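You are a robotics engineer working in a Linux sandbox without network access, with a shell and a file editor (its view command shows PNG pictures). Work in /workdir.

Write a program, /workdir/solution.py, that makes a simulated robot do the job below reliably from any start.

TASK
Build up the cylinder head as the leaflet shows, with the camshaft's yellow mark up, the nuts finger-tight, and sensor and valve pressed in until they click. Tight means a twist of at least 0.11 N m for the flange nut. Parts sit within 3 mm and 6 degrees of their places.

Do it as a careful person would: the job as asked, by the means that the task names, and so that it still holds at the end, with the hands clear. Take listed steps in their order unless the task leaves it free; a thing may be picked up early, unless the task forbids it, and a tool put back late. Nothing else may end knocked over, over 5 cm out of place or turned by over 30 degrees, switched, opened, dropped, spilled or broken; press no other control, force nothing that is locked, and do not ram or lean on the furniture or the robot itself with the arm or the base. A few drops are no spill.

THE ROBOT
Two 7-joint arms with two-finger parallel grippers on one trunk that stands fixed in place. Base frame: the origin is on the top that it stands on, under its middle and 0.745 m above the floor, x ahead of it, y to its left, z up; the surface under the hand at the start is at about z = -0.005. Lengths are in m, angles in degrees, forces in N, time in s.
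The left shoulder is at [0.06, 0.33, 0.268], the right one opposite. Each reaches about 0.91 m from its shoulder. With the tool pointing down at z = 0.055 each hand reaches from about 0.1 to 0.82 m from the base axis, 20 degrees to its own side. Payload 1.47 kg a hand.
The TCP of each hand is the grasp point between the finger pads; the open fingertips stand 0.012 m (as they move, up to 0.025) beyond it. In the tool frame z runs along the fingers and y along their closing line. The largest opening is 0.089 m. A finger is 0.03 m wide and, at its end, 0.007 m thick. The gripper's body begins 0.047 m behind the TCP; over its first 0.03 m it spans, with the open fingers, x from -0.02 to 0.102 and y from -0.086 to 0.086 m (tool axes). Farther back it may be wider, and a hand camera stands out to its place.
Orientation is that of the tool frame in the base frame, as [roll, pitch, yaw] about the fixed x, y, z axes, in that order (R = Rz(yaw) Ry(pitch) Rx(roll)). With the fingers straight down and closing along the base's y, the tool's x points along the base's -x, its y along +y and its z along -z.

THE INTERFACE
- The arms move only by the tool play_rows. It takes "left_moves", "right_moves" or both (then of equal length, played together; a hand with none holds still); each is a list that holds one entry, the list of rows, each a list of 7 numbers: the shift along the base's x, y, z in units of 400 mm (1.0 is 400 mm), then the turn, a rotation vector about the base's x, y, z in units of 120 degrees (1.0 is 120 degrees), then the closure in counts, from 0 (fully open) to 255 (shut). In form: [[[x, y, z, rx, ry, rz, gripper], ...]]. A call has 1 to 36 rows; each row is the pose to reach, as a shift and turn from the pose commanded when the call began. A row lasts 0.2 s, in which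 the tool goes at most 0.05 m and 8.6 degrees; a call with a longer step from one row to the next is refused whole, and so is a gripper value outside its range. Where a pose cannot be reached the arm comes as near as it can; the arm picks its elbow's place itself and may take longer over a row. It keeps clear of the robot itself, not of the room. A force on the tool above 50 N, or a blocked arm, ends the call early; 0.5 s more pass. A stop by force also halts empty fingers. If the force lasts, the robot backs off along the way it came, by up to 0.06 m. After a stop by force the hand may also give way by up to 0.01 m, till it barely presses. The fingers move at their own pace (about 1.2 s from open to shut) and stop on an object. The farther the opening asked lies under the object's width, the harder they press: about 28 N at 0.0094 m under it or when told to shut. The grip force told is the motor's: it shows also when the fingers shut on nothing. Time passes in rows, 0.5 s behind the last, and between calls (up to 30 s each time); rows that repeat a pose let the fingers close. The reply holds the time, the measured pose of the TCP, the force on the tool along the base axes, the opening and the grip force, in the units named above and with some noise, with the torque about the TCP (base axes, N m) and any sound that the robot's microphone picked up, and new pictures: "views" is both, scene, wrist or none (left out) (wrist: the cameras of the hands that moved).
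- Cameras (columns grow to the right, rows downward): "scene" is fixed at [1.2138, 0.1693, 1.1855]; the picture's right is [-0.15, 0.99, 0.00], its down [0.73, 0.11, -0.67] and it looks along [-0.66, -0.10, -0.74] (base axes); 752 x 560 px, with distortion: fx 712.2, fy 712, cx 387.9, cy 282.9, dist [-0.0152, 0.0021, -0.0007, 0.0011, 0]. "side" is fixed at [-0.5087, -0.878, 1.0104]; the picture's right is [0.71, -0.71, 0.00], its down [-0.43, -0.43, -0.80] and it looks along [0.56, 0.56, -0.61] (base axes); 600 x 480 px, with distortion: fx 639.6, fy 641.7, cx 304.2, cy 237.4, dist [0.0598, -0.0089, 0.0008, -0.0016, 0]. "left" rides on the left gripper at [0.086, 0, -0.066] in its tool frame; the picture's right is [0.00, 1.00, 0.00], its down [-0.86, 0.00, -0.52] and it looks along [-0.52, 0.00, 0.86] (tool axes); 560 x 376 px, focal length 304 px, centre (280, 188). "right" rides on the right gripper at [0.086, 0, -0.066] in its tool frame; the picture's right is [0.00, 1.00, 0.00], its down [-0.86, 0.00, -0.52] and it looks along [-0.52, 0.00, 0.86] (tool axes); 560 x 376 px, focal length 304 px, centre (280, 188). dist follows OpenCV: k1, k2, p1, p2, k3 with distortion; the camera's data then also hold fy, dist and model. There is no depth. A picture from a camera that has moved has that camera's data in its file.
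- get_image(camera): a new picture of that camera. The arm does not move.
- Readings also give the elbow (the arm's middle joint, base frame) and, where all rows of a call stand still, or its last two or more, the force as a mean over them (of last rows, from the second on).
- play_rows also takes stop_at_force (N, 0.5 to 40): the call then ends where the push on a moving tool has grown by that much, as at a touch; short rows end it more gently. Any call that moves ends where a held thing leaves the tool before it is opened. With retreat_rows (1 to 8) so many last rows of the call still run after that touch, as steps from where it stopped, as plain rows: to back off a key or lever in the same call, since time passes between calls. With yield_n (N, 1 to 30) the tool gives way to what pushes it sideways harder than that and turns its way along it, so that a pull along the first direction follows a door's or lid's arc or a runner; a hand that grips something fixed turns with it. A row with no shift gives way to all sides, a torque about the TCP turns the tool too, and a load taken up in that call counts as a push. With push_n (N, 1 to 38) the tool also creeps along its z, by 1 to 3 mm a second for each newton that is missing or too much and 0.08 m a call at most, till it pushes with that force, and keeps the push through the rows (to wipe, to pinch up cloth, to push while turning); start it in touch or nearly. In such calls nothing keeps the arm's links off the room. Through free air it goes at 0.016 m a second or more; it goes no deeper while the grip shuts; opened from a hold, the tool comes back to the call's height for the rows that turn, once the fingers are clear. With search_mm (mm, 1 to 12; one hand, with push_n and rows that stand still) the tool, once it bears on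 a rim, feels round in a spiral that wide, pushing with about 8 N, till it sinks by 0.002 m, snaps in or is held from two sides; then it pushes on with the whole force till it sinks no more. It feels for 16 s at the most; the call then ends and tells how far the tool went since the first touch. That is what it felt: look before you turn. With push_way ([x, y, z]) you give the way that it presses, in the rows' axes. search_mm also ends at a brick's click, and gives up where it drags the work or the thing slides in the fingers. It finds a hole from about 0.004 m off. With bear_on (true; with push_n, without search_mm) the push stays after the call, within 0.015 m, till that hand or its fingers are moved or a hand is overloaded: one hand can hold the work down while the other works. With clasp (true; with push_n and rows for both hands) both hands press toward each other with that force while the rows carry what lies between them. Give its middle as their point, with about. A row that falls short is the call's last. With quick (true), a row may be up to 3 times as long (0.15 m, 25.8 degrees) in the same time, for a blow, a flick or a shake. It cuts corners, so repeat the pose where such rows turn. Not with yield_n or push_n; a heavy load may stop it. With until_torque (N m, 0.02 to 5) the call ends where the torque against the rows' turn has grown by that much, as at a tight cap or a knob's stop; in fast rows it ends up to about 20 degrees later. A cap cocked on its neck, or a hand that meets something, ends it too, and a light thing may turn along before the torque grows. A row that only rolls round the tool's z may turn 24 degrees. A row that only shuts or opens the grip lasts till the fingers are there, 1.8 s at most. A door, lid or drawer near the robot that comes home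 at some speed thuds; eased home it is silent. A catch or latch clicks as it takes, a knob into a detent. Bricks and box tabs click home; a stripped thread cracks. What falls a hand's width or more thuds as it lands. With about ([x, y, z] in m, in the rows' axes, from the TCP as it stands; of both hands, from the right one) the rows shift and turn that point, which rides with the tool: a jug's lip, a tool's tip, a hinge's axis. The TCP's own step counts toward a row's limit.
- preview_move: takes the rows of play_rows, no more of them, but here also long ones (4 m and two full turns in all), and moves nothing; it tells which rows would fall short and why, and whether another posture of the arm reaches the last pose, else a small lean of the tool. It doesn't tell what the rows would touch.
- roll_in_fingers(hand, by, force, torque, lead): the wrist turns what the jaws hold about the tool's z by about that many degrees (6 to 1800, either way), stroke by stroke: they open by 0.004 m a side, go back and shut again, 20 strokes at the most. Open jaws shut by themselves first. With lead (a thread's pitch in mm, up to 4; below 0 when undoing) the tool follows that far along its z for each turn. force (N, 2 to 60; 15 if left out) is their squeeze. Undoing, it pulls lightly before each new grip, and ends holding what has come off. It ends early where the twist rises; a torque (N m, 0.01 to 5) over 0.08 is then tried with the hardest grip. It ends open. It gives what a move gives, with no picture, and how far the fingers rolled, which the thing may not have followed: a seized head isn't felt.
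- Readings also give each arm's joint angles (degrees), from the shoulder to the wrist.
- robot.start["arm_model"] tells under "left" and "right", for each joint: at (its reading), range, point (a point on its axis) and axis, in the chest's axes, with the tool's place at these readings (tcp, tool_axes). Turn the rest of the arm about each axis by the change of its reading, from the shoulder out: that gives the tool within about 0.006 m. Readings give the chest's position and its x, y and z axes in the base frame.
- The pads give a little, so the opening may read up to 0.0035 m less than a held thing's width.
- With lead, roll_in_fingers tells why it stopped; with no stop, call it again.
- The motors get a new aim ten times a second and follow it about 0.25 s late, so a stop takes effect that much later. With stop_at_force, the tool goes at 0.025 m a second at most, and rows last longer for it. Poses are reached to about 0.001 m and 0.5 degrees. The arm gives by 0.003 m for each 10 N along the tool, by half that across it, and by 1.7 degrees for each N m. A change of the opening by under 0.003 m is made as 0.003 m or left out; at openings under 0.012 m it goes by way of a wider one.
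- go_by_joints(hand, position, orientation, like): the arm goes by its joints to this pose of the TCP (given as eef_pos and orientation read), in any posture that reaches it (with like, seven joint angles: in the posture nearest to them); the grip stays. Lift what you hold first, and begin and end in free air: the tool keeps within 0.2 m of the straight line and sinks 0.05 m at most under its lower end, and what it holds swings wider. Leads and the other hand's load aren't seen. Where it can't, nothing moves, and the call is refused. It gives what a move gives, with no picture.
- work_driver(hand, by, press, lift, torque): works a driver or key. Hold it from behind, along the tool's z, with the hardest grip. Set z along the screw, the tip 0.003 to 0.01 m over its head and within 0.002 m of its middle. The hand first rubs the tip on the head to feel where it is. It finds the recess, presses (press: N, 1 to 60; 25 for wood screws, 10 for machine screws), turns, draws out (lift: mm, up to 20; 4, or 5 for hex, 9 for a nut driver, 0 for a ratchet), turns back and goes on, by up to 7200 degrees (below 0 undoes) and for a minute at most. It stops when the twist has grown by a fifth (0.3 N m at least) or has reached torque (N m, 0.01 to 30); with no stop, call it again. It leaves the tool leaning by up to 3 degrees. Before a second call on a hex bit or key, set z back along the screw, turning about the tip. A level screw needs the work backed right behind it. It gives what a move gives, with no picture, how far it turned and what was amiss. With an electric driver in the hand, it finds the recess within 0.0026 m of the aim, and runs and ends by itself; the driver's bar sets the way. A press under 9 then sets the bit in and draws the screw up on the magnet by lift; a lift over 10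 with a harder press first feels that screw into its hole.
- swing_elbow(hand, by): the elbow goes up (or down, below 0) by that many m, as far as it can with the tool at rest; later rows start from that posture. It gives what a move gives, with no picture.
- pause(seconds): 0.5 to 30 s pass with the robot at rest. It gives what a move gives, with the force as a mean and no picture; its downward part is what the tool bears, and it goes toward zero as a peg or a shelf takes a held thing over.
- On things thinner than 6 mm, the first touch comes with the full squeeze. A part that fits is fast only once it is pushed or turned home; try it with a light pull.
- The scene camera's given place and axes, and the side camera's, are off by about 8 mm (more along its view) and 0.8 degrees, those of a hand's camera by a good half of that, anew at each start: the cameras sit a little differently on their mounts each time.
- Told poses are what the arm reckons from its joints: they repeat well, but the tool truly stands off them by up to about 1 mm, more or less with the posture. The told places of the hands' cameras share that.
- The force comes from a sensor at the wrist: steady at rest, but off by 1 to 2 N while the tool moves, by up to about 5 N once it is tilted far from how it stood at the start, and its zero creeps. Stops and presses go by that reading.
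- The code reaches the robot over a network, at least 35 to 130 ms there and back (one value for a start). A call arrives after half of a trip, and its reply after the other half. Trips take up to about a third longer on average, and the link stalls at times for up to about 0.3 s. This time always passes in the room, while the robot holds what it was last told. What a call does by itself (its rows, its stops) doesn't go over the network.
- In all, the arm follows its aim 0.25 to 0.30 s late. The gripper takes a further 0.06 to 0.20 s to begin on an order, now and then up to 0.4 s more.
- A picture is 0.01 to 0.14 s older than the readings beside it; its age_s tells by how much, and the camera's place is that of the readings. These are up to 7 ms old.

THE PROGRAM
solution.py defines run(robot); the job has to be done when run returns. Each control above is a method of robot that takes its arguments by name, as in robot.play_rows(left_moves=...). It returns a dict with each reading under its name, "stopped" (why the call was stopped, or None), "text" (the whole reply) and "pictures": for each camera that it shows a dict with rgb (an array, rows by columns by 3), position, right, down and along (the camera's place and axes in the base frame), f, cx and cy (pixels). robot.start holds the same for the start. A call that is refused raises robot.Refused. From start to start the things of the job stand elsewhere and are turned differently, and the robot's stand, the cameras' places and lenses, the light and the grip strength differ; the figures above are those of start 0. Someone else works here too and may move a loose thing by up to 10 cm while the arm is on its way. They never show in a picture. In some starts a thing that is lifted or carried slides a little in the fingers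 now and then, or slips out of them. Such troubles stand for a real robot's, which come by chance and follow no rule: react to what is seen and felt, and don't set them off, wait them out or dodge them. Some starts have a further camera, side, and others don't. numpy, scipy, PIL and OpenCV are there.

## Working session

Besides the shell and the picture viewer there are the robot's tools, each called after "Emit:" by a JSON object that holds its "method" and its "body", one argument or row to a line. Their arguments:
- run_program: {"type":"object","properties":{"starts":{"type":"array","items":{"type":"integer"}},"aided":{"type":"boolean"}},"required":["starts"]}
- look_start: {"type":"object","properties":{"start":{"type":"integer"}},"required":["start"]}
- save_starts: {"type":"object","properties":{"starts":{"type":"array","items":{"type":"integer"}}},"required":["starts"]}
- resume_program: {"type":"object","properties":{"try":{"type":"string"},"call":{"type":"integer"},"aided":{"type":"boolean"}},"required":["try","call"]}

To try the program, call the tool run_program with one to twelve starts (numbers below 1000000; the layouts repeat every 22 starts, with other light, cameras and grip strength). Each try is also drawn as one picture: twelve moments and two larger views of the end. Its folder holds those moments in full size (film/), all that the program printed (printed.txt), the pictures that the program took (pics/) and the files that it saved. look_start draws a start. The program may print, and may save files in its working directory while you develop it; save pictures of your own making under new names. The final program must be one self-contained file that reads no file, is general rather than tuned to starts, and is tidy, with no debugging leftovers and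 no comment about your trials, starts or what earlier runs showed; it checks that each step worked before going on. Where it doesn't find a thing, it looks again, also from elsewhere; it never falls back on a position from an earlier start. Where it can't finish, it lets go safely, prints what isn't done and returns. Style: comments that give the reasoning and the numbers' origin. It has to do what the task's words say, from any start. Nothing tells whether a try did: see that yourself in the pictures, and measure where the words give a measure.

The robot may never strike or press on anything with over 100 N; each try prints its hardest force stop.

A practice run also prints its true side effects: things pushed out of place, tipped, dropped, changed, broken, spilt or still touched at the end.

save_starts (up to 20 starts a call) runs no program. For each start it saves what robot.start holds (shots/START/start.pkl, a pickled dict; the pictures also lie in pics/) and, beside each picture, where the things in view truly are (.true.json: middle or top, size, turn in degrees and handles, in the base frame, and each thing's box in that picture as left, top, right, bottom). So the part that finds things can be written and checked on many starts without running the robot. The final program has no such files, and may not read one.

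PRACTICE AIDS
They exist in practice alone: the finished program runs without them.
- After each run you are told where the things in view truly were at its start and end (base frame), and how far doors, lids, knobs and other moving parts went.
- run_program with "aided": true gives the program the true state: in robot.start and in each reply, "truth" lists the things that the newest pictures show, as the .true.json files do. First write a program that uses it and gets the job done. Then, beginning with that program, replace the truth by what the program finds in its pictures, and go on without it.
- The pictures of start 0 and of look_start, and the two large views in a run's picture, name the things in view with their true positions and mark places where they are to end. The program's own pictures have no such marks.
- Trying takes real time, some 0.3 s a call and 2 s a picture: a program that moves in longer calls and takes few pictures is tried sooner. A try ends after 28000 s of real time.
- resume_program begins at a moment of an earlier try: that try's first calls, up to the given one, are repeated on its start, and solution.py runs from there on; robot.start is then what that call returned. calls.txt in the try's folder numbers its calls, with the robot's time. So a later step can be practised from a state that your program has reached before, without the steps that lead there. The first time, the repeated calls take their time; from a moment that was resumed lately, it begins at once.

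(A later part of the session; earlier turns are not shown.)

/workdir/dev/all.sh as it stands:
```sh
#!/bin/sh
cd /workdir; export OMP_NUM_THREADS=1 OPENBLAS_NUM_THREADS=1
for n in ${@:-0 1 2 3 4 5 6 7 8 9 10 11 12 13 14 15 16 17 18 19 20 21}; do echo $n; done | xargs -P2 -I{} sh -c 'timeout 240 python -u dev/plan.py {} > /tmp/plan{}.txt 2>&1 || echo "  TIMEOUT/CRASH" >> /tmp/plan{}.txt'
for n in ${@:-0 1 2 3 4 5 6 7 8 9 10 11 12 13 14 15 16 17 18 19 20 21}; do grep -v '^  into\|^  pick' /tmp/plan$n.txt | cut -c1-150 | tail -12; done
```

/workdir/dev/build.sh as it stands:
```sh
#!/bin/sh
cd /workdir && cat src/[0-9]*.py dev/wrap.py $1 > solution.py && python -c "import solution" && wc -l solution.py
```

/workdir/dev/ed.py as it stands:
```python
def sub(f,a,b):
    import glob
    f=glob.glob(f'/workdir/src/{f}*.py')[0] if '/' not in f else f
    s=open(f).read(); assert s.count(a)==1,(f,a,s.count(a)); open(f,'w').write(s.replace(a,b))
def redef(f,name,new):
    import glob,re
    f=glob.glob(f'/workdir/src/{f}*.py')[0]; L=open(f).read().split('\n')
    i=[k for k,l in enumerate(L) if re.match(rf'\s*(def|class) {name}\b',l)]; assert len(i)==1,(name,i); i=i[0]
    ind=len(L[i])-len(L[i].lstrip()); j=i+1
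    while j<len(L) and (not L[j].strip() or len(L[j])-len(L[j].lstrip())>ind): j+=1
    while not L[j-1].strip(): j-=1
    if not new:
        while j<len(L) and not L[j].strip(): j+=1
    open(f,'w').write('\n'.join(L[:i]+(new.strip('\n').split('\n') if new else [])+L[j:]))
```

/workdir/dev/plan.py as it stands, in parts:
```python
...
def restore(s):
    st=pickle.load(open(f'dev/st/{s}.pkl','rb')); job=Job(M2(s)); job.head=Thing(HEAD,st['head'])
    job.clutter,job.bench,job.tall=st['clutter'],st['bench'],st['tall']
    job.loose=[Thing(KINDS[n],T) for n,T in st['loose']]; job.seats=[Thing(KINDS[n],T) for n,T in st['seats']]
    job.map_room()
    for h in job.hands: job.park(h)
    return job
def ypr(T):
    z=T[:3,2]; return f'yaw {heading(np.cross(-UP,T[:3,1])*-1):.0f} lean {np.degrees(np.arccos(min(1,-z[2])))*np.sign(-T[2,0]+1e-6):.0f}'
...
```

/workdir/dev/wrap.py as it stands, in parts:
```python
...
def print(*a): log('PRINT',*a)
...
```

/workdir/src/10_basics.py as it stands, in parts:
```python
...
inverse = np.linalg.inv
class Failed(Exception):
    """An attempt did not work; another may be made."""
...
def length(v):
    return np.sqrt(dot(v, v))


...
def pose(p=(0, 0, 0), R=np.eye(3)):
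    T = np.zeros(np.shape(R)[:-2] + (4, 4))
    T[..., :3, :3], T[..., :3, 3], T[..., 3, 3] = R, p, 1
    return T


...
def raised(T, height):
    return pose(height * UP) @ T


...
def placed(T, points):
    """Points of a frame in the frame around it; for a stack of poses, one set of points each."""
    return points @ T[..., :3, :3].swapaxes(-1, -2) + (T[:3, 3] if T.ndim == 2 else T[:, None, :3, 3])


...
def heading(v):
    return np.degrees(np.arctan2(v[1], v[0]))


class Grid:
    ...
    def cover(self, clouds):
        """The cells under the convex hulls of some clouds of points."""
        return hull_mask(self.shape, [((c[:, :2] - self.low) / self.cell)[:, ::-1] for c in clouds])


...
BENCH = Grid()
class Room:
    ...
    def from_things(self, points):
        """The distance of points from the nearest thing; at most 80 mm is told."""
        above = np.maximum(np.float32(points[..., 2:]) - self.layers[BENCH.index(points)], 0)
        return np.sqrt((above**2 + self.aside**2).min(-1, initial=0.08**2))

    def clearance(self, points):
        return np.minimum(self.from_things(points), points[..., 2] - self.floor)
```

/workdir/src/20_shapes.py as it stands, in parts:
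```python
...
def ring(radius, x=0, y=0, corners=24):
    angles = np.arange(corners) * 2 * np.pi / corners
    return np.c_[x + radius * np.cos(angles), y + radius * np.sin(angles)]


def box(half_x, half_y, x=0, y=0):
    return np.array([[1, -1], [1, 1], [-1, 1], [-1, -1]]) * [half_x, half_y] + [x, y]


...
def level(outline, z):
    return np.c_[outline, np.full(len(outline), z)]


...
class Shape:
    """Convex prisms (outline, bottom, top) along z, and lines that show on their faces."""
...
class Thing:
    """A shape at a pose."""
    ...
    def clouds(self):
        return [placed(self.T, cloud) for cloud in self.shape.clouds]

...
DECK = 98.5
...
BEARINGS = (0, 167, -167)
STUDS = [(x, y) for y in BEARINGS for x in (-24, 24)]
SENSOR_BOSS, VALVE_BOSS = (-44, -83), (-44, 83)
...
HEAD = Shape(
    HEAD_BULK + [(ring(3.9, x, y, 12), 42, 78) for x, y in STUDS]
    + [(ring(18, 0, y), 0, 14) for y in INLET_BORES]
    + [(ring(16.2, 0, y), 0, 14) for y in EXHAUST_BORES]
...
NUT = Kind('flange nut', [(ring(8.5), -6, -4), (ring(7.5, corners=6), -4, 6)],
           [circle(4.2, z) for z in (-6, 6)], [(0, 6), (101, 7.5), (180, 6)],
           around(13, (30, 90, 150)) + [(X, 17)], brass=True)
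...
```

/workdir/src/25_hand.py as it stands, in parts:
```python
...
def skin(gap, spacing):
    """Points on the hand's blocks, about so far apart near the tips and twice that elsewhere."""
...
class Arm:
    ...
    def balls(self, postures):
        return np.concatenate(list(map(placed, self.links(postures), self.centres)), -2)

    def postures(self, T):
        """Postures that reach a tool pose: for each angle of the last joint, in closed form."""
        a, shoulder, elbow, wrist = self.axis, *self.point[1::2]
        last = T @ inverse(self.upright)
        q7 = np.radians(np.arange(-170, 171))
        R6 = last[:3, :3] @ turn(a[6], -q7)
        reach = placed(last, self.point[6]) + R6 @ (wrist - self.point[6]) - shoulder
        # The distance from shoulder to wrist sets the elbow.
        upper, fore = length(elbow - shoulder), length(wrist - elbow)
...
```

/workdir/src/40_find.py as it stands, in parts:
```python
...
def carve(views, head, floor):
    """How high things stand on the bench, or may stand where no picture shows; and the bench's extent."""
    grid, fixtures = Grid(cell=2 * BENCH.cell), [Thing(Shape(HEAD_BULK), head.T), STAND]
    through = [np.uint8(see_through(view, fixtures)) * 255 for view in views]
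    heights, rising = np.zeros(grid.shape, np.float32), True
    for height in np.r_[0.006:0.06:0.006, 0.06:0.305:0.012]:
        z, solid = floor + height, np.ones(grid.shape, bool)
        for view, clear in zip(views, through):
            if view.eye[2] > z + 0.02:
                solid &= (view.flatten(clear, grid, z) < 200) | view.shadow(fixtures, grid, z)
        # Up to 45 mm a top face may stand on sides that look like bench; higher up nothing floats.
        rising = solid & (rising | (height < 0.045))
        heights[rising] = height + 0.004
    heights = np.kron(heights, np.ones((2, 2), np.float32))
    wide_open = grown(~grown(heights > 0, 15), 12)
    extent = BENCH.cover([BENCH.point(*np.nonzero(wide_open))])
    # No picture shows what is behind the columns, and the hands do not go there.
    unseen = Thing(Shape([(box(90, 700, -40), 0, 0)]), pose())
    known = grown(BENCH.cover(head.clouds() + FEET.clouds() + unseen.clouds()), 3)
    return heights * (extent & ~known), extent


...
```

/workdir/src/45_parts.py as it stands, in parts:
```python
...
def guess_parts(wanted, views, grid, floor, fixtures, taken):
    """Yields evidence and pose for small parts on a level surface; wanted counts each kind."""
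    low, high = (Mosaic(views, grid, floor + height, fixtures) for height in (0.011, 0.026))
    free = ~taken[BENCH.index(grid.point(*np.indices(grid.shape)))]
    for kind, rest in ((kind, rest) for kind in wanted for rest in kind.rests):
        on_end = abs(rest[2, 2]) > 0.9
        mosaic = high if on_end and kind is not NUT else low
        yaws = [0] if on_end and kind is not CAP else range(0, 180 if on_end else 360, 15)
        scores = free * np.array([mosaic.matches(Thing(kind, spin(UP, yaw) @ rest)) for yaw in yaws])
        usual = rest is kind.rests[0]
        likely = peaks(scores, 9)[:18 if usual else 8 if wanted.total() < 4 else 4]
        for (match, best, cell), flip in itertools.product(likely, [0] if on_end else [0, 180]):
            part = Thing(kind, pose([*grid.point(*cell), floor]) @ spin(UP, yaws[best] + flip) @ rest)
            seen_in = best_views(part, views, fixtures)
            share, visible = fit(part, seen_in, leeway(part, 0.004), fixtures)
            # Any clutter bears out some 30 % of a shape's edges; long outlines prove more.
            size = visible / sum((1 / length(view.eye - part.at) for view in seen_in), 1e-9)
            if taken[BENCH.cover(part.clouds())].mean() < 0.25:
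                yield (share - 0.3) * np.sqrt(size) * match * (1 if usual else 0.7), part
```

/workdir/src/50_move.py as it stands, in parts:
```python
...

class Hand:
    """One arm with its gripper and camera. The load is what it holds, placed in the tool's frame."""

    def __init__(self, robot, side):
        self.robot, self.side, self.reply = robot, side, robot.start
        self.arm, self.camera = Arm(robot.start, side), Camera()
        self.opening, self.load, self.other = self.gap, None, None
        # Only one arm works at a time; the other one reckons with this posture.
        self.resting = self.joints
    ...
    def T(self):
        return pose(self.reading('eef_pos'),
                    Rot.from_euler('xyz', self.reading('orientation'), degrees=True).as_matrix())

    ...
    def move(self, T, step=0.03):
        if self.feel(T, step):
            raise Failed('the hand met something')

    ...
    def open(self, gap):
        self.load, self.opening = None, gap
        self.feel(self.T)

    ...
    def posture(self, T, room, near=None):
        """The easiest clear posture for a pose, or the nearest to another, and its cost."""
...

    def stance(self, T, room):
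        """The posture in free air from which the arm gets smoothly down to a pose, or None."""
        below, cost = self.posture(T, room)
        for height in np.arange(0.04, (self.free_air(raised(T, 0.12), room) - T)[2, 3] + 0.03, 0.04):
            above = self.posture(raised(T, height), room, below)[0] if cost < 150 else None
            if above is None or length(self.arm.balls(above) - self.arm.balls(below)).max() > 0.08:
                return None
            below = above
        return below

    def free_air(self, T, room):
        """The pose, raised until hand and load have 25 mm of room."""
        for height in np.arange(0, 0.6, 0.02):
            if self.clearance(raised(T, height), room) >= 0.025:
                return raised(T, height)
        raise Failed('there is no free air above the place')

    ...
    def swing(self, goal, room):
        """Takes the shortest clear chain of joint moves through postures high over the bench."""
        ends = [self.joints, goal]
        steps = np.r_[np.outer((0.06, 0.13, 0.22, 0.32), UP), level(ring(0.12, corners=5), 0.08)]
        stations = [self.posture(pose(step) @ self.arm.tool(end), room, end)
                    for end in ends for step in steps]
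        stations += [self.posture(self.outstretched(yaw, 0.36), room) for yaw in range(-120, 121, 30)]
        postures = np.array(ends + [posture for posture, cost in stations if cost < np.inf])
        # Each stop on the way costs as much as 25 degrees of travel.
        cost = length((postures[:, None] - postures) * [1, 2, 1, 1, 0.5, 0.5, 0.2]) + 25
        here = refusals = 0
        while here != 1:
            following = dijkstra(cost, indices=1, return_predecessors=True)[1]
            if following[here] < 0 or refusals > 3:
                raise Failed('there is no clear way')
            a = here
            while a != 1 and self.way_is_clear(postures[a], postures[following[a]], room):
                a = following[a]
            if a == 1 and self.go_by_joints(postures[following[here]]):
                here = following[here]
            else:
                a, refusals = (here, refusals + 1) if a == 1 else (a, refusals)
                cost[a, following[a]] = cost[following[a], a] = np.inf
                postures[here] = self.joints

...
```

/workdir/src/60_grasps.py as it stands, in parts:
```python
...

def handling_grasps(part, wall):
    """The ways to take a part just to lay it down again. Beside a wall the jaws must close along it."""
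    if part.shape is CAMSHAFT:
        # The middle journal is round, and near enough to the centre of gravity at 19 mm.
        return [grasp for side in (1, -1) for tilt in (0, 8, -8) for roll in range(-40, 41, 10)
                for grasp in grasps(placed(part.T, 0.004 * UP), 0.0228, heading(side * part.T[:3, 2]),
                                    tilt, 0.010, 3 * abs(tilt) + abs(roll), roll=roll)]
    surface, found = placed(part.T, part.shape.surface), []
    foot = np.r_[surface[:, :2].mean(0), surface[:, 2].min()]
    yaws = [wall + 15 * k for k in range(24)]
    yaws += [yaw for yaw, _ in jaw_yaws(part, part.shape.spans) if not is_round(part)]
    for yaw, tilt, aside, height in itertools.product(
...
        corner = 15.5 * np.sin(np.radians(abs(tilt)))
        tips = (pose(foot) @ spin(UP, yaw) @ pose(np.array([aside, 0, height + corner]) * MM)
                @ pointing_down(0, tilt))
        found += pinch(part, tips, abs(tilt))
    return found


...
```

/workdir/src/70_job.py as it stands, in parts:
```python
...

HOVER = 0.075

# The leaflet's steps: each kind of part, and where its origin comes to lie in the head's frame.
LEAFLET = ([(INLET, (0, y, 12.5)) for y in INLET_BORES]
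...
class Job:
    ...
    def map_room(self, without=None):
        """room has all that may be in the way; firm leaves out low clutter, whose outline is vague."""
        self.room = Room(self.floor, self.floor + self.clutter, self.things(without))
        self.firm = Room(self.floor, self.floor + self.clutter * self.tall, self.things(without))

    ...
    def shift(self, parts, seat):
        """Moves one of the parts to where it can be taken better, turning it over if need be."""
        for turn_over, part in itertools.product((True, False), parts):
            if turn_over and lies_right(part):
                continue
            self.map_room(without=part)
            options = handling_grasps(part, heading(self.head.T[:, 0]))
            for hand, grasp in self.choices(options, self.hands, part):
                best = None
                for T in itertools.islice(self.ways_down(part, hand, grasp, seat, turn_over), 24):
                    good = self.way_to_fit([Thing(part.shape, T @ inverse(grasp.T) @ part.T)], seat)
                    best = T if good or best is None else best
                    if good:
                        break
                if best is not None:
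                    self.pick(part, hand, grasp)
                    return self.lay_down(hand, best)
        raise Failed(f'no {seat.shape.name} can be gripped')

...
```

View /workdir/v/m.png

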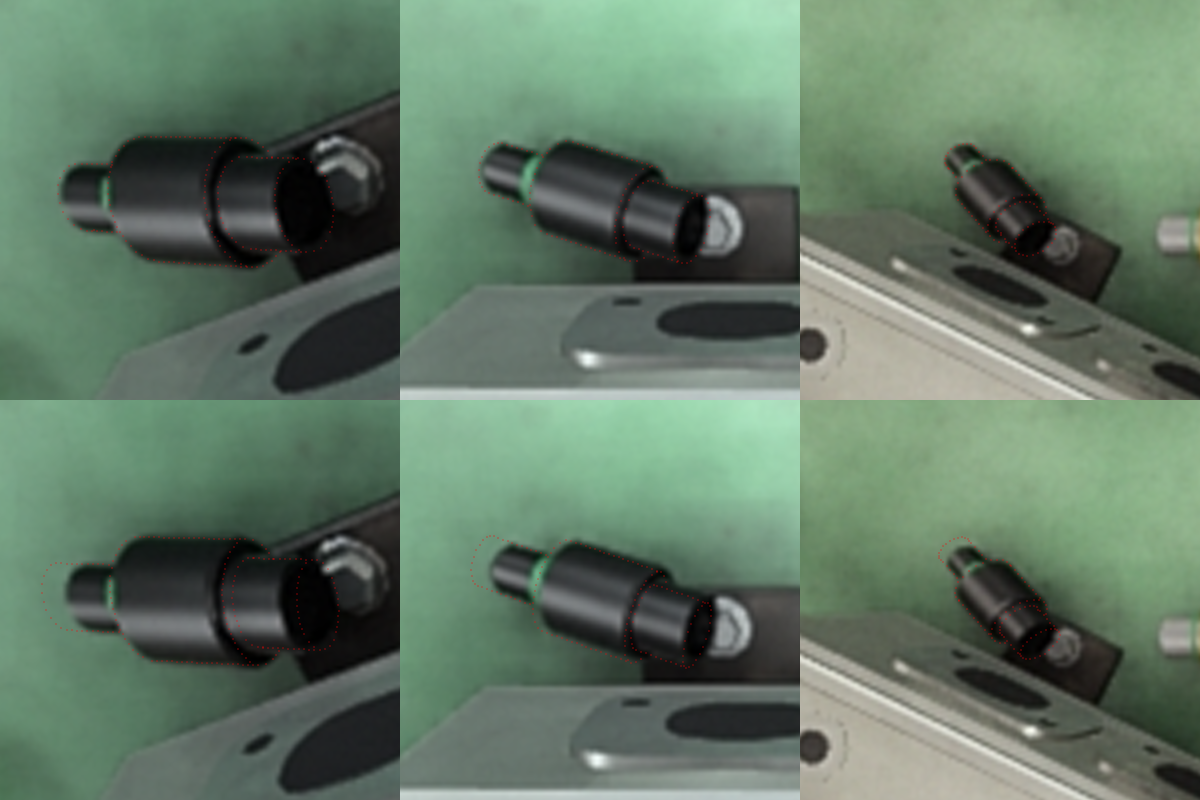

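```bash
cd /workdir && cat > /tmp/e.py <<'EOF'
exec(open('dev/ed.py').read())
sub('20','''HEAD_BULK = [(box(69, 184), -75, 0)] + [(box(33, 9, 0, y), 0, 42) for y in BEARINGS]
HEAD = Shape(
    HEAD_BULK + [(ring(3.9, x, y, 12), 42, 78) for x, y in STUDS]
''','''PEDESTALS = [(box(33, 9, 0, y), 0, 42) for y in BEARINGS]
HEAD_BULK = Shape([(box(68, 184), -DECK, 0)] + PEDESTALS)
# The casting stands clear of the bench on two bolted rails.
HEAD = Shape(
    [(box(69, 184), -75, 0)] + PEDESTALS + [(ring(3.9, x, y, 12), 42, 78) for x, y in STUDS]
    + [(box(87, 18, 0, y), -DECK, 5 - DECK) for y in (-127, 127)]
    + [(ring(6, x, y, 6), -DECK, 11 - DECK) for x in (-78, 78) for y in (-127, 127)]
''')
sub('40','Thing(Shape(HEAD_BULK), head.T)','Thing(HEAD_BULK, head.T)')
sub('45','if taken[BENCH.cover(part.clouds())].mean() < 0.25:','if taken[BENCH.cover(part.clouds())].mean() < 0.4:')
EOF
python /tmp/e.py; ls survey | tr '\n' ' '; ls -la survey | head -8; ls -d runs/02[2-9]_* | tr '\n' ' '
```

```text
0 1 10 100 102 103 106 11 111 112 115 116 12 13 14 15 16 17 18 19 2 20 21 3 4 5 6 7 8 9 total 128
drwxr-xr-x 32 agent agent 4096 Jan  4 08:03 .
drwxr-xr-x 10 agent agent 4096 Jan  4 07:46 ..
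drwxr-xr-x  2 agent agent 4096 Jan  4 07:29 0
drwxr-xr-x  2 agent agent 4096 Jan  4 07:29 1
drwxr-xr-x  2 agent agent 4096 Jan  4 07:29 10
drwxr-xr-x  2 agent agent 4096 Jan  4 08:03 100
drwxr-xr-x  2 agent agent 4096 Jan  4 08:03 102
runs/022_start3 runs/022_start4 runs/022_start5 runs/023_start0 runs/023_start2 runs/023_start3 runs/023_start6 runs/024_start0 runs/024_start11 runs/024_start12 runs/024_start15 runs/024_start16 runs/024_start2 runs/024_start3 runs/024_start6 runs/025_start1 runs/025_start10 runs/025_start5 runs/025_start7 runs/026_start10 runs/027_start10 runs/028_start10 runs/029_start0 runs/029_start12 runs/029_start13 runs/029_start14 runs/029_start17 runs/029_start18 runs/029_start19 runs/029_start20 runs/029_start21 runs/029_start4 runs/029_start8 runs/029_start9 
```

```bash
cd /workdir; sed -i "s/grep -v '^  into\\\\|^  pick'/grep 'layout\\\\|FAILED\\\\|TIMEOUT\\\\|Error\\\\|cpu.*{'/" dev/all.sh; cat dev/all.sh | tail -1; timeout 570 dev/all.sh 13 14 12 17 16 11 0 3 6 15
```

```text
for n in ${@:-0 1 2 3 4 5 6 7 8 9 10 11 12 13 14 15 16 17 18 19 20 21}; do grep 'layout\|FAILED\|TIMEOUT\|Error\|cpu.*{' /tmp/plan$n.txt | cut -c1-150 | tail -12; done
layout 13
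  cpu 47 {'J': 120, 'r': 388}
layout 14
  FAILED flange nut [ 0.435 -0.051  0.165] no flange nut can be gripped
  cpu 51 {'J': 107, 'r': 366}
layout 12
  FAILED valve [0.348 0.06  0.123] survey
  cpu 39 {'J': 106, 'r': 345}
layout 17
  cpu 51 {'J': 103, 'r': 412}
layout 16
  cpu 54 {'J': 113, 'r': 392}
layout 11
  cpu 58 {'J': 116, 'r': 414}
layout 0
  FAILED valve [0.268 0.081 0.123] the place is out of reach
  cpu 44 {'J': 103, 'r': 361}
layout 3
  cpu 49 {'J': 127, 'r': 402}
layout 6
  cpu 36 {'J': 112, 'r': 367}
layout 15
  cpu 55 {'J': 119, 'r': 393}
```

```bash
cd /workdir && tail -7 /tmp/plan0.txt; cat > /tmp/d3.py <<'EOF'
import sys
__name__='x'; sys.argv=['x','0','0']; exec(open('dev/plan.py').read())
job=restore(14); p=min((p for p in job.loose if p.shape is NUT),key=lambda p:length(p.at-job.head.at)); job.loose=[p]; job.fitted=job.seats[:17]; job.map_room(p)
G=handling_grasps(p,heading(job.head.T[:,0])); R=[]
for g in G:
    sh=skin(round(g.opening,3),.004); P=placed(inverse(job.head.T)@g.T,sh); m=(P[:,2]<0)&(abs(P[:,0])<.069)
    f=job.firm.from_things(placed(g.T,sh))-.003*(sh[:,2]<-.02)
    R.append((round((P[m,1].max()+.185)*1e3,1),round((P[m&(P[:,2]>-.075),1].max()+.185)*1e3,1),ypr(g.T),round(g.cost),g.width.round(4),(sh[f.argmin()]*1000).round(),(P[f.argmin()]*1000).round(),f.min().round(4)))
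for r in sorted(R,key=lambda r:r[0])[:30:2]: print(*r)
EOF
timeout 200 python /tmp/d3.py
```

```text
  pick flange nut [ 0.47  -0.04   0.001] right yaw -7 lean 0 open+ 12 crowd 0
  into yaw -3 lean 0 crowd 17 [ 30. -30.   1. 151.   0.  58.  33.] cpu 41
  pick valve [0.223 0.185 0.006] right yaw 118 lean 9 open+ 12 crowd 0
  FAILED valve [0.268 0.081 0.123] the place is out of reach
  pick sensor [0.278 0.489 0.009] left yaw -50 lean -45 open+ 12 crowd 0
  into yaw -153 lean 45 crowd 0 [ 87.  17.  -2. 116. -43.  73. -45.] cpu 44
  cpu 44 {'J': 103, 'r': 361}
-3.7 -5.6 yaw 85 lean -9 90 0.015 [ 37. -27. -77.] [  -8. -182.   12.] -0.003
-3.4 -6.5 yaw 94 lean -9 78 0.0148 [ 37. -19. -77.] [  -2. -183.   12.] -0.003
-3.4 -5.6 yaw 85 lean -9 60 0.015 [ 37. -27. -77.] [  -8. -182.   12.] -0.003
-3.3 -6.5 yaw 94 lean -9 108 0.0148 [ 37. -19. -77.] [  -2. -183.   12.] -0.003
-3.2 -3.2 yaw 109 lean -9 81 0.0129 [  80.  -15. -100.] [  -9. -155.   42.] -0.003
-3.2 -3.2 yaw -71 lean 9 81 0.0129 [ -56.  -18. -120.] [  30. -173.   58.] -0.003
-0.8 -2.6 yaw 85 lean -9 86 0.015 [ 37. -50. -84.] [ -31. -177.   20.] -0.003
-0.6 -0.6 yaw -86 lean 0 86 0.0148 [-21. -15. -62.] [  32. -186.   -4.] -0.003
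-0.4 -0.4 yaw 79 lean -9 81 0.0149 [ 21. -45. -47.] [ -27. -185.  -20.] -0.003
-0.4 -3.5 yaw 94 lean -9 74 0.0148 [ 37. -27. -92.] [ -10. -182.   27.] -0.003
-0.4 -0.4 yaw 109 lean -9 98 0.0131 [ 21.  45. -47.] [  61. -185.  -20.] -0.003
-0.4 -0.4 yaw -101 lean 9 111 0.0149 [-21.  45. -47.] [ -27. -185.  -20.] -0.003
-0.4 -0.4 yaw -71 lean 9 68 0.0131 [-21. -45. -47.] [  61. -185.  -20.] -0.003
-0.4 -2.6 yaw 85 lean -9 56 0.015 [ 37. -50. -84.] [ -31. -177.   20.] -0.003
-0.3 -3.5 yaw 94 lean -9 104 0.0148 [ 37. -27. -92.] [ -10. -182.   27.] -0.003
```

```bash
cd /workdir && cat > /tmp/e.py <<'EOF'
exec(open('dev/ed.py').read())
sub('60','''    for yaw, tilt, aside, height in itertools.product(
            yaws, (0, 9, -9, 20, -20, 31, -31, 42, -42, 53, -53, 64), range(-21, 22, 3), (2, 8)):''','''    tilts = (0, 8, -8, 14, -14, 21, -21, 31, -31, 42, -42, 53, -53, 64)
    for yaw, tilt, aside, height in itertools.product(yaws, tilts, range(-21, 22, 3), (2, 8)):''')
sub('70','HOVER = 0.075\n\n','')
sub('50','''class Hand:''','''# From this height over its goal, the hand has a last look and then goes straight down.
HOVER = 0.075


class Hand:''')
redef('50','stance','''
    def stance(self, T, room):
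        """The posture in free air from which the arm gets smoothly down to a pose, or None."""
        (below, cost), top = self.posture(T, room), self.free_air(raised(T, HOVER), room)
        for step in np.linspace(T, top, 2 + int((top - T)[2, 3] / 0.04))[1:]:
            above = self.posture(step, room, below)[0] if cost < 150 else None
            if above is None or length(self.arm.balls(above) - self.arm.balls(below)).max() > 0.08:
                return None
            below = above
        return below
''')
redef('50','travel','''
    def travel(self, T, room, stance=None):
        """Goes straight up into free air, and from there by the joints to the free air over a pose."""
        if stance is None:
            stance = self.posture(self.free_air(T, room), room)[0]
        if stance is None:
            raise Failed('the place is out of reach')
        if self.clearance(self.T, room) < 0.02:
            self.move(self.free_air(self.T, room), 0.02)
        self.swing(stance, room)
''')
sub('50','''level(ring(0.12, corners=5), 0.08)]''','''level(ring(0.12, corners=5), 0.05)]''')
EOF
python /tmp/e.py; timeout 570 dev/all.sh 14 0 1 2 4 5 7 8 9 10 18 19 20 21 13 11
```

```text
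layout 14
  FAILED flange nut [ 0.435 -0.051  0.165] no flange nut can be gripped
  cpu 53 {'J': 99, 'r': 366}
layout 0
  cpu 50 {'J': 117, 'r': 394}
layout 1
  FAILED inlet tappet [0.366 0.003 0.103] the inlet tappet would not lie as it must
  cpu 212 {'J': 99, 'r': 399}
layout 2
  cpu 33 {'J': 108, 'r': 356}
layout 4
  cpu 52 {'J': 117, 'r': 388}
layout 5
  FAILED flange nut [ 0.381 -0.116  0.167] survey
  cpu 46 {'J': 116, 'r': 382}
layout 7
  cpu 50 {'J': 121, 'r': 368}
layout 8
  cpu 68 {'J': 125, 'r': 417}
layout 9
  cpu 56 {'J': 112, 'r': 390}
layout 10
  cpu 31 {'J': 87, 'r': 355}
layout 18
  cpu 42 {'J': 108, 'r': 356}
layout 19
  cpu 47 {'J': 110, 'r': 379}
layout 20
  cpu 49 {'J': 118, 'r': 381}
layout 21
  cpu 43 {'J': 113, 'r': 354}
layout 13
  cpu 45 {'J': 114, 'r': 377}
layout 11
  cpu 67 {'J': 114, 'r': 414}
```

```bash
cd /workdir && head -22 /tmp/plan1.txt; timeout 200 python /tmp/d3.py
```

```text
layout 1
  pick inlet tappet [0.356 0.616 0.005] left yaw -105 lean 0 open+ 12 crowd 0
  into yaw 99 lean 0 crowd 27 [ 49.   8.   1. 125.  -0.  47. 149.] cpu 2
  pick inlet tappet [0.637 0.174 0.005] left yaw -171 lean 14 open+ 12 crowd 2
  LAY inlet tappet [0.558 0.117 0.022] yaw -21 lean 14
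  pick inlet tappet [0.55  0.12  0.005] left yaw -6 lean 0 open+ 12 crowd 0
  LAY inlet tappet [0.541 0.121 0.019] yaw -6 lean 0
  pick inlet tappet [0.55  0.12  0.005] left yaw -6 lean 0 open+ 12 crowd 0
  LAY inlet tappet [0.541 0.121 0.019] yaw -6 lean 0
  pick inlet tappet [0.55  0.12  0.005] left yaw -6 lean 0 open+ 12 crowd 0
  LAY inlet tappet [0.541 0.121 0.019] yaw -6 lean 0
  pick inlet tappet [0.55  0.12  0.005] left yaw -6 lean 0 open+ 12 crowd 0
  LAY inlet tappet [0.541 0.121 0.019] yaw -6 lean 0
  FAILED inlet tappet [0.366 0.003 0.103] the inlet tappet would not lie as it must
  pick inlet tappet [0.55  0.12  0.005] left yaw -45 lean 0 open+ 12 crowd 0
  into yaw -111 lean 0 crowd 28 [ 30.  -9.   2. 145.   0.  45. -80.] cpu 171
  pick inlet tappet [0.388 0.398 0.005] left yaw 15 lean 0 open+ 12 crowd 0
  into yaw -96 lean 0 crowd 29 [ 26. -12.   1. 147.   0.  45. -70.] cpu 174
  pick exhaust tappet [0.401 0.553 0.005] left yaw 135 lean 0 open+ 12 crowd 0
  into yaw 84 lean 0 crowd 52 [ 53.  12.   1. 119.  -0.  49. 137.] cpu 175
  pick exhaust tappet [0.393 0.502 0.005] left yaw 165 lean 0 open+ 12 crowd 0
  into yaw 84 lean 0 crowd 32 [ 52.  -0.  -8. 135.  -0.  45. 127.] cpu 176
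-5.1 -7.4 yaw 109 lean -14 136 0.0129 [  80.  -15. -100.] [  -6. -167.   48.] -0.003
-4.5 -6.8 yaw 109 lean -14 106 0.0129 [  80.  -15. -100.] [  -6. -167.   48.] -0.003
-4.0 -7.1 yaw 85 lean -14 113 0.015 [  80.  -15. -100.] [   7. -157.   48.] -0.003
-3.7 -4.3 yaw 85 lean -8 85 0.015 [ 37. -50. -77.] [ -31. -177.   12.] -0.003
-3.7 -4.3 yaw -95 lean 8 85 0.015 [-37.  12. -84.] [   7. -184.   19.] -0.003
-3.6 -7.6 yaw 94 lean -14 100 0.0148 [  80.  -15. -100.] [   2. -156.   48.] -0.003
-3.6 -7.6 yaw -86 lean 14 100 0.0148 [-56. -11. -90.] [  28. -177.   32.] -0.003
-3.4 -4.3 yaw 85 lean -8 55 0.015 [ 37. -50. -77.] [ -31. -177.   12.] -0.003
-3.3 -6.1 yaw 94 lean -8 74 0.0148 [ 37. -27. -84.] [ -10. -182.   19.] -0.003
-3.3 -6.1 yaw -86 lean 8 74 0.0148 [-37.  12. -92.] [   5. -183.   26.] -0.003
-3.2 -4.3 yaw 115 lean -14 119 0.013 [  80.  -15. -100.] [  -9. -170.   48.] -0.003
-2.3 -3.9 yaw 115 lean -14 89 0.013 [  80.  -15. -100.] [  -9. -170.   48.] -0.003
-2.0 -2.0 yaw 109 lean -8 75 0.0129 [  80.  -15. -100.] [  -9. -153.   41.] -0.003
-2.0 -2.0 yaw -71 lean 8 75 0.0129 [ -56.  -18. -120.] [  29. -170.   57.] -0.003
-1.0 -4.1 yaw 85 lean -14 107 0.015 [  80.  -15. -100.] [   8. -154.   48.] -0.003
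```

```bash
cd /workdir && cat > /tmp/e.py <<'EOF'
exec(open('dev/ed.py').read())
sub('60','''    tilts = (0, 8, -8, 14, -14, 21, -21, 31, -31, 42, -42, 53, -53, 64)
    for yaw, tilt, aside, height in itertools.product(yaws, tilts, range(-21, 22, 3), (2, 8)):
''','''    tilts = (0, 8, -8, 14, -14, 20, -20, 30, -30, 42, -42, 53, -53, 64)
    for yaw, tilt, aside, height in itertools.product(yaws, tilts, range(-21, 22, 3), (2, 8)):
        # In a tight corner the only grasp may lie between these steps.
        tilt, aside = (tilt, aside) + chance.uniform(-1, 1, 2) * (3, 1.5) * bool(tilt)
''')
sub('60','def handling_grasps(part, wall):','def handling_grasps(part, wall, chance):')
sub('70','heading(self.head.T[:, 0]))','heading(self.head.T[:, 0]), self.chance)')
sub('50','''            if above is None or length(self.arm.balls(above) - self.arm.balls(below)).max() > 0.08:
                return None
''','''            if above is None or self.arm.sweep(below, above) > 0.08:
                return None
''')
sub('25','''    def postures(self''','''    def sweep(self, a, b):
        """How far any part from the elbow on moves between two postures."""
        return length(self.balls(a) - self.balls(b))[self.link > 1].max()

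    def postures(self''')
EOF
python /tmp/e.py; timeout 570 dev/all.sh 14 1; grep -A1 'pick flange' /tmp/plan14.txt
```

```text
layout 14
  cpu 59 {'J': 104, 'r': 390}
layout 1
  cpu 65 {'J': 103, 'r': 376}
  pick flange nut [ 0.15  -0.144 -0.001] left yaw -129 lean 0 open+ 12 crowd 0
  into yaw -11 lean 0 crowd 18 [ 34. -13.   1. 138.   0.  55.  23.] cpu 29
  pick flange nut [ 0.467 -0.222 -0.001] right yaw -59 lean 0 open+ 12 crowd 0
  into yaw -176 lean 0 crowd 17 [  51.   22.   -0.   95.    0.   63. -133.] cpu 30
  pick flange nut [ 0.423 -0.283 -0.001] left yaw 68 lean 0 open+ 12 crowd 0
  into yaw 4 lean 0 crowd 18 [  9. -29.   0. 151.   0.  58.  13.] cpu 35
  pick flange nut [ 0.444 -0.16  -0.001] left yaw -140 lean 0 open+ 12 crowd 0
  into yaw 4 lean 0 crowd 19 [  7. -19.   1. 143.   0.  56.  11.] cpu 36
  pick flange nut [ 0.513 -0.195 -0.001] right yaw 133 lean 20 open+ 12 crowd 1
  LAY flange nut [ 0.427 -0.203  0.023] yaw 43 lean 20
  pick flange nut [ 0.43  -0.2   -0.001] right yaw -17 lean 0 open+ 12 crowd 0
  into yaw 4 lean 0 crowd 17 [ 45.  -5.  -5. 130.  -1.  55.  37.] cpu 46
  pick flange nut [ 0.429 -0.079 -0.001] right yaw -65 lean 17 open+ 7 crowd 33
  LAY flange nut [ 0.439 -0.178  0.023] yaw -65 lean 17
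  pick flange nut [ 0.43  -0.16  -0.001] right yaw -125 lean 0 open+ 12 crowd 0
  into yaw -176 lean 0 crowd 17 [  38.    2.   -1.  122.    0.   56. -147.] cpu 54
```

```bash
cd /workdir && dev/build.sh
```

```text
1885 solution.py
```

Emit:
{"method": "run_program", "body": {
  "starts": [9,12,14,18],
  "aided": true
}}

```text
start 9: the program ran to its end; ended at 2276 s after 914 calls; force stops 0; side effects: none; picture: runs/034_start9/film.png
truly, at the start (base frame, m): exhaust tappet middle [0.155, 0.062, 0.013], turned -75.0 degrees; inlet tappet middle [0.293, 0.138, 0.013], turned 127.0 degrees; inlet tappet middle [0.297, 0.329, 0.013], turned -23.0 degrees; exhaust tappet middle [0.265, 0.581, 0.013], turned -68.0 degrees; exhaust tappet middle [0.082, 0.088, 0.013], turned 8.0 degrees; inlet tappet middle [0.313, 0.385, 0.013], turned -35.0 degrees; inlet tappet middle [0.471, 0.509, 0.013], turned -14.0 degrees; exhaust tappet middle [0.228, 0.477, 0.013], turned 0.0 degrees; camshaft middle [0.23, 0.096, 0.039], turned -92.0 degrees; bearing cap middle [0.298, -0.221, 0.013], turned -174.0 degrees; bearing cap middle [0.371, -0.149, 0.013], turned -163.0 degrees; bearing cap middle [0.413, -0.356, 0.013], turned 112.0 degrees; flange nut middle [0.491, -0.176, 0.006], turned 106.0 degrees; flange nut middle [0.138, -0.223, 0.006], turned 43.0 degrees; flange nut middle [0.333, -0.297, 0.006], turned 50.0 degrees; flange nut middle [0.412, -0.257, 0.006], turned -138.0 degrees
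truly, at the end (base frame, m): exhaust tappet middle [0.384, 0.22, 0.111], turned -32.0 degrees; inlet tappet middle [0.383, 0.184, 0.111], turned 34.0 degrees; inlet tappet middle [0.382, 0.148, 0.111], turned 21.0 degrees; exhaust tappet middle [0.376, -0.054, 0.111], turned -56.0 degrees; exhaust tappet middle [0.381, 0.113, 0.111], turned 170.0 degrees; inlet tappet middle [0.378, 0.018, 0.111], turned 174.0 degrees; inlet tappet middle [0.377, -0.018, 0.111], turned 32.0 degrees; exhaust tappet middle [0.379, 0.053, 0.111], turned 14.0 degrees; camshaft middle [0.38, 0.091, 0.14], turned -92.0 degrees; bearing cap middle [0.384, 0.25, 0.154], turned 88.0 degrees; bearing cap middle [0.376, -0.084, 0.154], turned 88.0 degrees; bearing cap middle [0.38, 0.084, 0.154], turned 88.0 degrees; flange nut middle [0.361, 0.251, 0.173], turned 146.0 degrees; flange nut middle [0.409, 0.249, 0.173], turned 18.0 degrees; flange nut middle [0.356, 0.084, 0.173], turned -93.0 degrees; flange nut middle [0.404, 0.083, 0.173], turned -102.0 degrees

start 12: the program ran to its end; ended at 3125 s after 1352 calls; force stops 0; side effects: none; picture: runs/034_start12/film.png
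truly, at the start (base frame, m): exhaust tappet middle [0.367, 0.211, 0.008], turned 80.0 degrees; inlet tappet middle [0.382, 0.485, 0.008], turned -119.0 degrees; inlet tappet middle [0.572, -0.016, 0.008], turned 150.0 degrees; exhaust tappet middle [0.3, 0.224, 0.008], turned -34.0 degrees; exhaust tappet middle [0.258, 0.305, 0.008], turned -155.0 degrees; inlet tappet middle [0.581, 0.237, 0.008], turned 24.0 degrees; inlet tappet middle [0.23, 0.227, 0.008], turned -39.0 degrees; exhaust tappet middle [0.626, 0.14, 0.008], turned -130.0 degrees; camshaft middle [0.189, -0.116, 0.015], turned -88.0 degrees; bearing cap middle [0.497, -0.066, 0.008], turned -58.0 degrees; bearing cap middle [0.408, -0.335, 0.008], turned -91.0 degrees; bearing cap middle [0.309, -0.286, 0.008], turned 16.0 degrees; flange nut middle [0.485, -0.262, 0.001], turned -57.0 degrees; flange nut middle [0.328, -0.377, 0.001], turned 90.0 degrees; flange nut middle [0.45, -0.403, 0.001], turned 152.0 degrees; flange nut middle [0.256, -0.161, 0.001], turned -33.0 degrees
truly, at the end (base frame, m): exhaust tappet middle [0.381, -0.162, 0.106], turned -73.0 degrees; inlet tappet middle [0.385, -0.09, 0.106], turned -137.0 degrees; inlet tappet middle [0.383, -0.126, 0.106], turned -167.0 degrees; exhaust tappet middle [0.386, -0.056, 0.106], turned 114.0 degrees; exhaust tappet middle [0.389, 0.004, 0.106], turned 37.0 degrees; inlet tappet middle [0.392, 0.076, 0.106], turned -158.0 degrees; inlet tappet middle [0.391, 0.04, 0.106], turned -12.0 degrees; exhaust tappet middle [0.394, 0.112, 0.106], turned -165.0 degrees; camshaft middle [0.388, -0.017, 0.135], turned -93.0 degrees; bearing cap middle [0.38, -0.192, 0.149], turned -93.0 degrees; bearing cap middle [0.387, -0.025,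 0.149], turned -93.0 degrees; bearing cap middle [0.396, 0.141, 0.149], turned -93.0 degrees; flange nut middle [0.356, -0.191, 0.168], turned 86.0 degrees; flange nut middle [0.364, -0.024, 0.168], turned 35.0 degrees; flange nut middle [0.371, 0.143, 0.168], turned -155.0 degrees; flange nut middle [0.412, -0.026, 0.168], turned -58.0 degrees

start 14: the program ran to its end; ended at 2625 s after 1254 calls; force stops 0; side effects: none; picture: runs/034_start14/film.png
truly, at the start (base frame, m): exhaust tappet middle [0.52, 0.412, 0.005], turned -102.0 degrees; inlet tappet middle [0.572, 0.405, 0.005], turned -101.0 degrees; inlet tappet middle [0.181, 0.58, 0.005], turned 179.0 degrees; exhaust tappet middle [0.182, 0.01, 0.005], turned 68.0 degrees; exhaust tappet middle [0.374, 0.352, 0.005], turned -137.0 degrees; inlet tappet middle [0.126, 0.478, 0.005], turned -126.0 degrees; inlet tappet middle [0.315, 0.501, 0.005], turned -115.0 degrees; exhaust tappet middle [0.341, 0.66, 0.005], turned -179.0 degrees; camshaft middle [0.294, 0.126, 0.032], turned -94.0 degrees; bearing cap middle [0.364, -0.133, 0.005], turned -116.0 degrees; bearing cap middle [0.496, -0.097, 0.005], turned -36.0 degrees; bearing cap middle [0.412, -0.222, 0.005], turned 158.0 degrees; flange nut middle [0.443, -0.161, -0.002], turned -174.0 degrees; flange nut middle [0.149, -0.145, -0.002], turned -99.0 degrees; flange nut middle [0.467, -0.223, -0.002], turned 151.0 degrees; flange nut middle [0.43, -0.08, -0.002], turned -35.0 degrees
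truly, at the end (base frame, m): exhaust tappet middle [0.409, -0.023, 0.103], turned 97.0 degrees; inlet tappet middle [0.407, 0.013, 0.103], turned -173.0 degrees; inlet tappet middle [0.404, 0.049, 0.103], turned 18.0 degrees; exhaust tappet middle [0.399, 0.144, 0.103], turned -64.0 degrees; exhaust tappet middle [0.402, 0.084, 0.103], turned -161.0 degrees; inlet tappet middle [0.394, 0.214, 0.103], turned -61.0 degrees; inlet tappet middle [0.396, 0.179, 0.103], turned 8.0 degrees; exhaust tappet middle [0.392, 0.251, 0.103], turned 114.0 degrees; camshaft middle [0.4, 0.123, 0.133], turned -86.0 degrees; bearing cap middle [0.4, 0.114, 0.146], turned 94.0 degrees; bearing cap middle [0.411, -0.053, 0.146], turned 93.0 degrees; bearing cap middle [0.39, 0.281, 0.146], turned -86.0 degrees; flange nut middle [0.414, 0.282, 0.165], turned -37.0 degrees; flange nut middle [0.366, 0.279, 0.165], turned -148.0 degrees; flange nut middle [0.376, 0.112, 0.165], turned 17.0 degrees; flange nut middle [0.387, -0.054, 0.165], turned -88.0 degrees

start 18: the program ran to its end; ended at 3350 s after 1430 calls; force stops 0; side effects: none; picture: runs/034_start18/film.png
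truly, at the start (base frame, m): exhaust tappet middle [0.361, 0.282, 0.006], turned 15.0 degrees; inlet tappet middle [0.395, 0.35, 0.006], turned -49.0 degrees; inlet tappet middle [0.333, 0.346, 0.006], turned -43.0 degrees; exhaust tappet middle [0.535, 0.258, 0.006], turned 34.0 degrees; exhaust tappet middle [0.24, 0.297, 0.006], turned 99.0 degrees; inlet tappet middle [0.515, 0.118, 0.006], turned 82.0 degrees; inlet tappet middle [0.194, 0.408, 0.006], turned 80.0 degrees; exhaust tappet middle [0.581, 0.42, 0.006], turned -79.0 degrees; camshaft middle [0.277, 0.037, 0.032], turned -95.0 degrees; bearing cap middle [0.535, 0.034, 0.006], turned -111.0 degrees; bearing cap middle [0.325, -0.232, 0.006], turned -26.0 degrees; bearing cap middle [0.456, -0.224, 0.006], turned 36.0 degrees; flange nut middle [0.266, -0.167, -0.001], turned -159.0 degrees; flange nut middle [0.181, -0.144, -0.001], turned -78.0 degrees; flange nut middle [0.442, -0.437, -0.001], turned -69.0 degrees; flange nut middle [0.182, -0.107, -0.001], turned -28.0 degrees
truly, at the end (base frame, m): exhaust tappet middle [0.401, -0.008, 0.104], turned -74.0 degrees; inlet tappet middle [0.403, -0.079, 0.104], turned -104.0 degrees; inlet tappet middle [0.398, 0.087, 0.104], turned -163.0 degrees; exhaust tappet middle [0.399, 0.052, 0.104], turned -10.0 degrees; exhaust tappet middle [0.403, -0.115, 0.104], turned -111.0 degrees; inlet tappet middle [0.402, -0.043, 0.104], turned -7.0 degrees; inlet tappet middle [0.398, 0.123, 0.104], turned 6.0 degrees; exhaust tappet middle [0.397, 0.159, 0.104], turned -32.0 degrees; camshaft middle [0.4, 0.031, 0.133], turned -89.0 degrees; bearing cap middle [0.396, 0.189, 0.147], turned 91.0 degrees; bearing cap middle [0.4, 0.022, 0.147],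 turned 91.0 degrees; bearing cap middle [0.404, -0.145, 0.147], turned -89.0 degrees; flange nut middle [0.323, -0.061, 0.0], turned 138.0 degrees; flange nut middle [0.42, 0.189, 0.166], turned -39.0 degrees; flange nut middle [0.372, 0.188, 0.166], turned 149.0 degrees; flange nut middle [0.376, 0.021, 0.166], turned 30.0 degrees
```

```bash
cd /workdir; for s in 9 12 14 18; do echo "== $s"; grep 'PRINT\|refused\|OTHER\|END\|heard\|WATCH' runs/034_start$s/log.txt | cut -c1-170; done
```

```text
== 9
[190 c95]    OTHER POSTURE [30.0, -1.0, 18.0, 111.0, 0.0, 70.0, 121.0] [48.0, -1.0, -0.0, 111.0, -0.0, 70.0, 121.0]
[191 c96]    OTHER POSTURE [30.0, 1.0, 18.0, 118.0, -1.0, 61.0, 121.0] [47.0, 1.0, 0.0, 118.0, -0.0, 61.0, 121.0]
[476 c284]    OTHER POSTURE [69.0, -3.0, 7.0, 140.0, 1.0, 42.0, 31.0] [88.0, -2.0, -11.0, 140.0, -1.0, 42.0, 32.0]
[1856 c707]    roll_in_fingers {'by': 1000} z 204.1 F [0.6, -0.6, 0.6] the grip shut on nothing heard: thud
[1867 c714] PRINT Setback: the nut did not run down tight.
[1901 c730] PRINT Setback: the flange nut lies otherwise than it seemed.
[1921 c739] PRINT Setback: the flange nut is not where it was seen.
[1966 c761] PRINT Setback: the flange nut lies otherwise than it seemed.
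[1983 c769] PRINT Setback: the flange nut is not where it was seen.
[2025 c791] PRINT Setback: the flange nut lies otherwise than it seemed.
[2054 c799] PRINT Setback: the flange nut is not where it was seen.
[2098 c821] PRINT Setback: the flange nut lies otherwise than it seemed.
[2118 c829] PRINT Setback: the flange nut is not where it was seen.
[2162 c851] PRINT Setback: the flange nut lies otherwise than it seemed.
[2226 c889] PRINT Setback: the flange nut lies otherwise than it seemed.
[2268 c911] PRINT Setback: the fingers did not meet the flange nut as expected.
[2276 c914] PRINT Not done: 1 x flange nut, 1 x valve, 1 x sensor
[2276 c914] END cpu 170
== 12
[498 c300]    OTHER POSTURE [-14.0, 2.0, 49.0, 109.0, -15.0, 60.0, -126.0] [6.0, 1.0, 28.0, 109.0, -14.0, 59.0, -127.0]
[578 c355]    OTHER POSTURE [63.0, 2.0, 6.0, 133.0, 8.0, 48.0, -25.0] [78.0, 2.0, -8.0, 133.0, 9.0, 48.0, -25.0]
[588 c364] PRINT Setback: something is in the way of the hand.
[1555 c638]    OTHER POSTURE [27.0, -1.0, -19.0, 143.0, 3.0, 33.0, 157.0] [44.0, -1.0, -36.0, 143.0, 3.0, 33.0, 157.0]
[1789 c700]    OTHER POSTURE [-24.0, -1.0, 6.0, 146.0, 52.0, 54.0, 45.0] [8.0, -1.0, -26.0, 146.0, 52.0, 53.0, 45.0]
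[2093 c792]    OTHER POSTURE [53.0, 2.0, 20.0, 115.0, -43.0, 99.0, 132.0] [80.0, 2.0, -8.0, 115.0, -43.0, 99.0, 132.0]
[2170 c817] PRINT Setback: the valve is not where it was seen.
[2362 c909] PRINT Setback: the valve is not where it was seen.
[2514 c994] PRINT Setback: no valve was found.
[2671 c1068] PRINT Setback: no valve was found.
[2864 c1149] PRINT Setback: the valve lies otherwise than it seemed.
[2874 c1157] PRINT Setback: the valve is not where it was seen.
[2940 c1196] PRINT Setback: the valve is not where it was seen.
[3003 c1245]    play_rows {} z 136.7 F [0.9, -0.6, 13.3]  heard: snap
[3116 c1346]    play_rows {} z 182.3 F [-2.3, -3.7, 21.4]  heard: snap
[3125 c1352] PRINT The cylinder head is built up.
[3125 c1352] END cpu 295
== 14
[146 c77]    OTHER POSTURE [35.0, 2.0, 15.0, 122.0, -54.0, 81.0, 125.0] [50.0, 2.0, -0.0, 122.0, -54.0, 81.0, 125.0]
[404 c225] PRINT Setback: the fingers did not meet the exhaust tappet as expected.
[2093 c760]    play_rows {} z 137.2 F [-3.6, -0.8, 12.7]  heard: snap
[2235 c877] PRINT Setback: the sensor did not click.
[2268 c911] PRINT Setback: the sensor did not click.
[2303 c945] PRINT Setback: the sensor did not click.
[2337 c979] PRINT Setback: the sensor did not click.
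[2375 c1014] PRINT Setback: the sensor did not click.
[2412 c1048] PRINT Setback: the sensor did not click.
[2446 c1082] PRINT Setback: the sensor did not click.
[2479 c1116] PRINT Setback: the sensor did not click.
[2515 c1150] PRINT Setback: the sensor did not click.
[2550 c1184] PRINT Setback: the sensor did not click.
[2584 c1218] PRINT Setback: the sensor did not click.
[2619 c1252] PRINT Setback: the sensor did not click.
[2625 c1254] PRINT Not done: 1 x sensor
[2625 c1254] END cpu 92
== 18
[109 c61]    OTHER POSTURE [-24.0, -1.0, -18.0, 108.0, -23.0, 92.0, 69.0] [-42.0, -1.0, 1.0, 108.0, -23.0, 92.0, 68.0]
[192 c91] PRINT Setback: the inlet tappet slipped out of the fingers.
[454 c260]    OTHER POSTURE [18.0, 13.0, -1.0, 96.0, 1.0, 71.0, 133.0] [54.0, 17.0, -2.0, 96.0, 1.0, 68.0, 143.0]
[454 c260]    go_by_joints {} z 252.1 F [3.6, 10.2, -0.3] stopped (left hand): the held thing left the tool; the commanded pose  heard: thud
[454 c260] PRINT Setback: the exhaust tappet slipped out of the fingers.
[735 c436] PRINT Setback: the camshaft has shifted in the fingers.
[793 c471] PRINT Setback: the camshaft has shifted in the fingers.
[988 c588] PRINT Setback: the bearing cap has shifted in the fingers.
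[1008 c602] PRINT Setback: the bearing cap lies otherwise than it seemed.
[1018 c608] PRINT Setback: the bearing cap lies otherwise than it seemed.
[1049 c630]    play_rows {'stop_at_force': 5} z 105.2 F [-0.3, -0.4, -0.4] stopped in row 8 (right hand): the held thing left the tool; the comma heard: thud
[1049 c630] PRINT Setback: the bearing cap slipped out of the fingers.
[1109 c667] PRINT Setback: the bearing cap did not go in.
[1170 c701] PRINT Setback: the bearing cap did not go in.
[1238 c738] PRINT Setback: the bearing cap did not go in.
[1267 c758] PRINT Setback: the bearing cap slipped out of the fingers.
[1305 c784]    OTHER POSTURE [37.0, 21.0, 1.0, 82.0, -0.0, 77.0, -47.0] [52.0, 22.0, 2.0, 84.0, -1.0, 74.0, -124.0]
[1305 c784]    go_by_joints {} z 272.7 F [-1.2, -0.3, -0.9] stopped (left hand): the held thing left the tool; the commanded pose  heard: thud
[1305 c784] PRINT Setback: the bearing cap slipped out of the fingers.
[1421 c844]    refused go_by_joints it found no way there; nothing from [14.0, -3.0, -6.0, 157.0, 31.0, 25.0, 86.0] to [-28.0, 9.0, 4.0, 133.0, 60.0, 93.0, -146.0]
[2476 c1038]    OTHER POSTURE [35.0, -19.0, 4.0, 138.0, 3.0, 61.0, -20.0] [25.0, -12.0, 1.0, 124.0, 0.0, 68.0, 25.0]
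[2476 c1038]    go_by_joints {} z 217.2 F [0.4, -2.0, 1.1] stopped (right hand): the held thing left the tool; the commanded pose heard: thud
[2476 c1038] PRINT Setback: the flange nut slipped out of the fingers.
[2522 c1060] PRINT Setback: the flange nut is not where it was seen.
[2551 c1076] PRINT Setback: no flange nut can be gripped.
[2551 c1076] PRINT Setback: no flange nut can be gripped.
[2592 c1087] PRINT Setback: the flange nut is not where it was seen.
[2643 c1109] PRINT Setback: the flange nut is not where it was seen.
[2842 c1201] PRINT Setback: the flange nut is not where it was seen.
[2894 c1223] PRINT Setback: the flange nut lies otherwise than it seemed.
[2907 c1227] PRINT Setback: the flange nut is not where it was seen.
[3102 c1319] PRINT Setback: the flange nut is not where it was seen.
[3161 c1341] PRINT Setback: the flange nut is not where it was seen.
[3314 c1427] PRINT Setback: no flange nut was found.
[3350 c1429] PRINT Not done: 1 x flange nut, 1 x valve, 1 x sensor
[3350 c1429] END cpu 369
```

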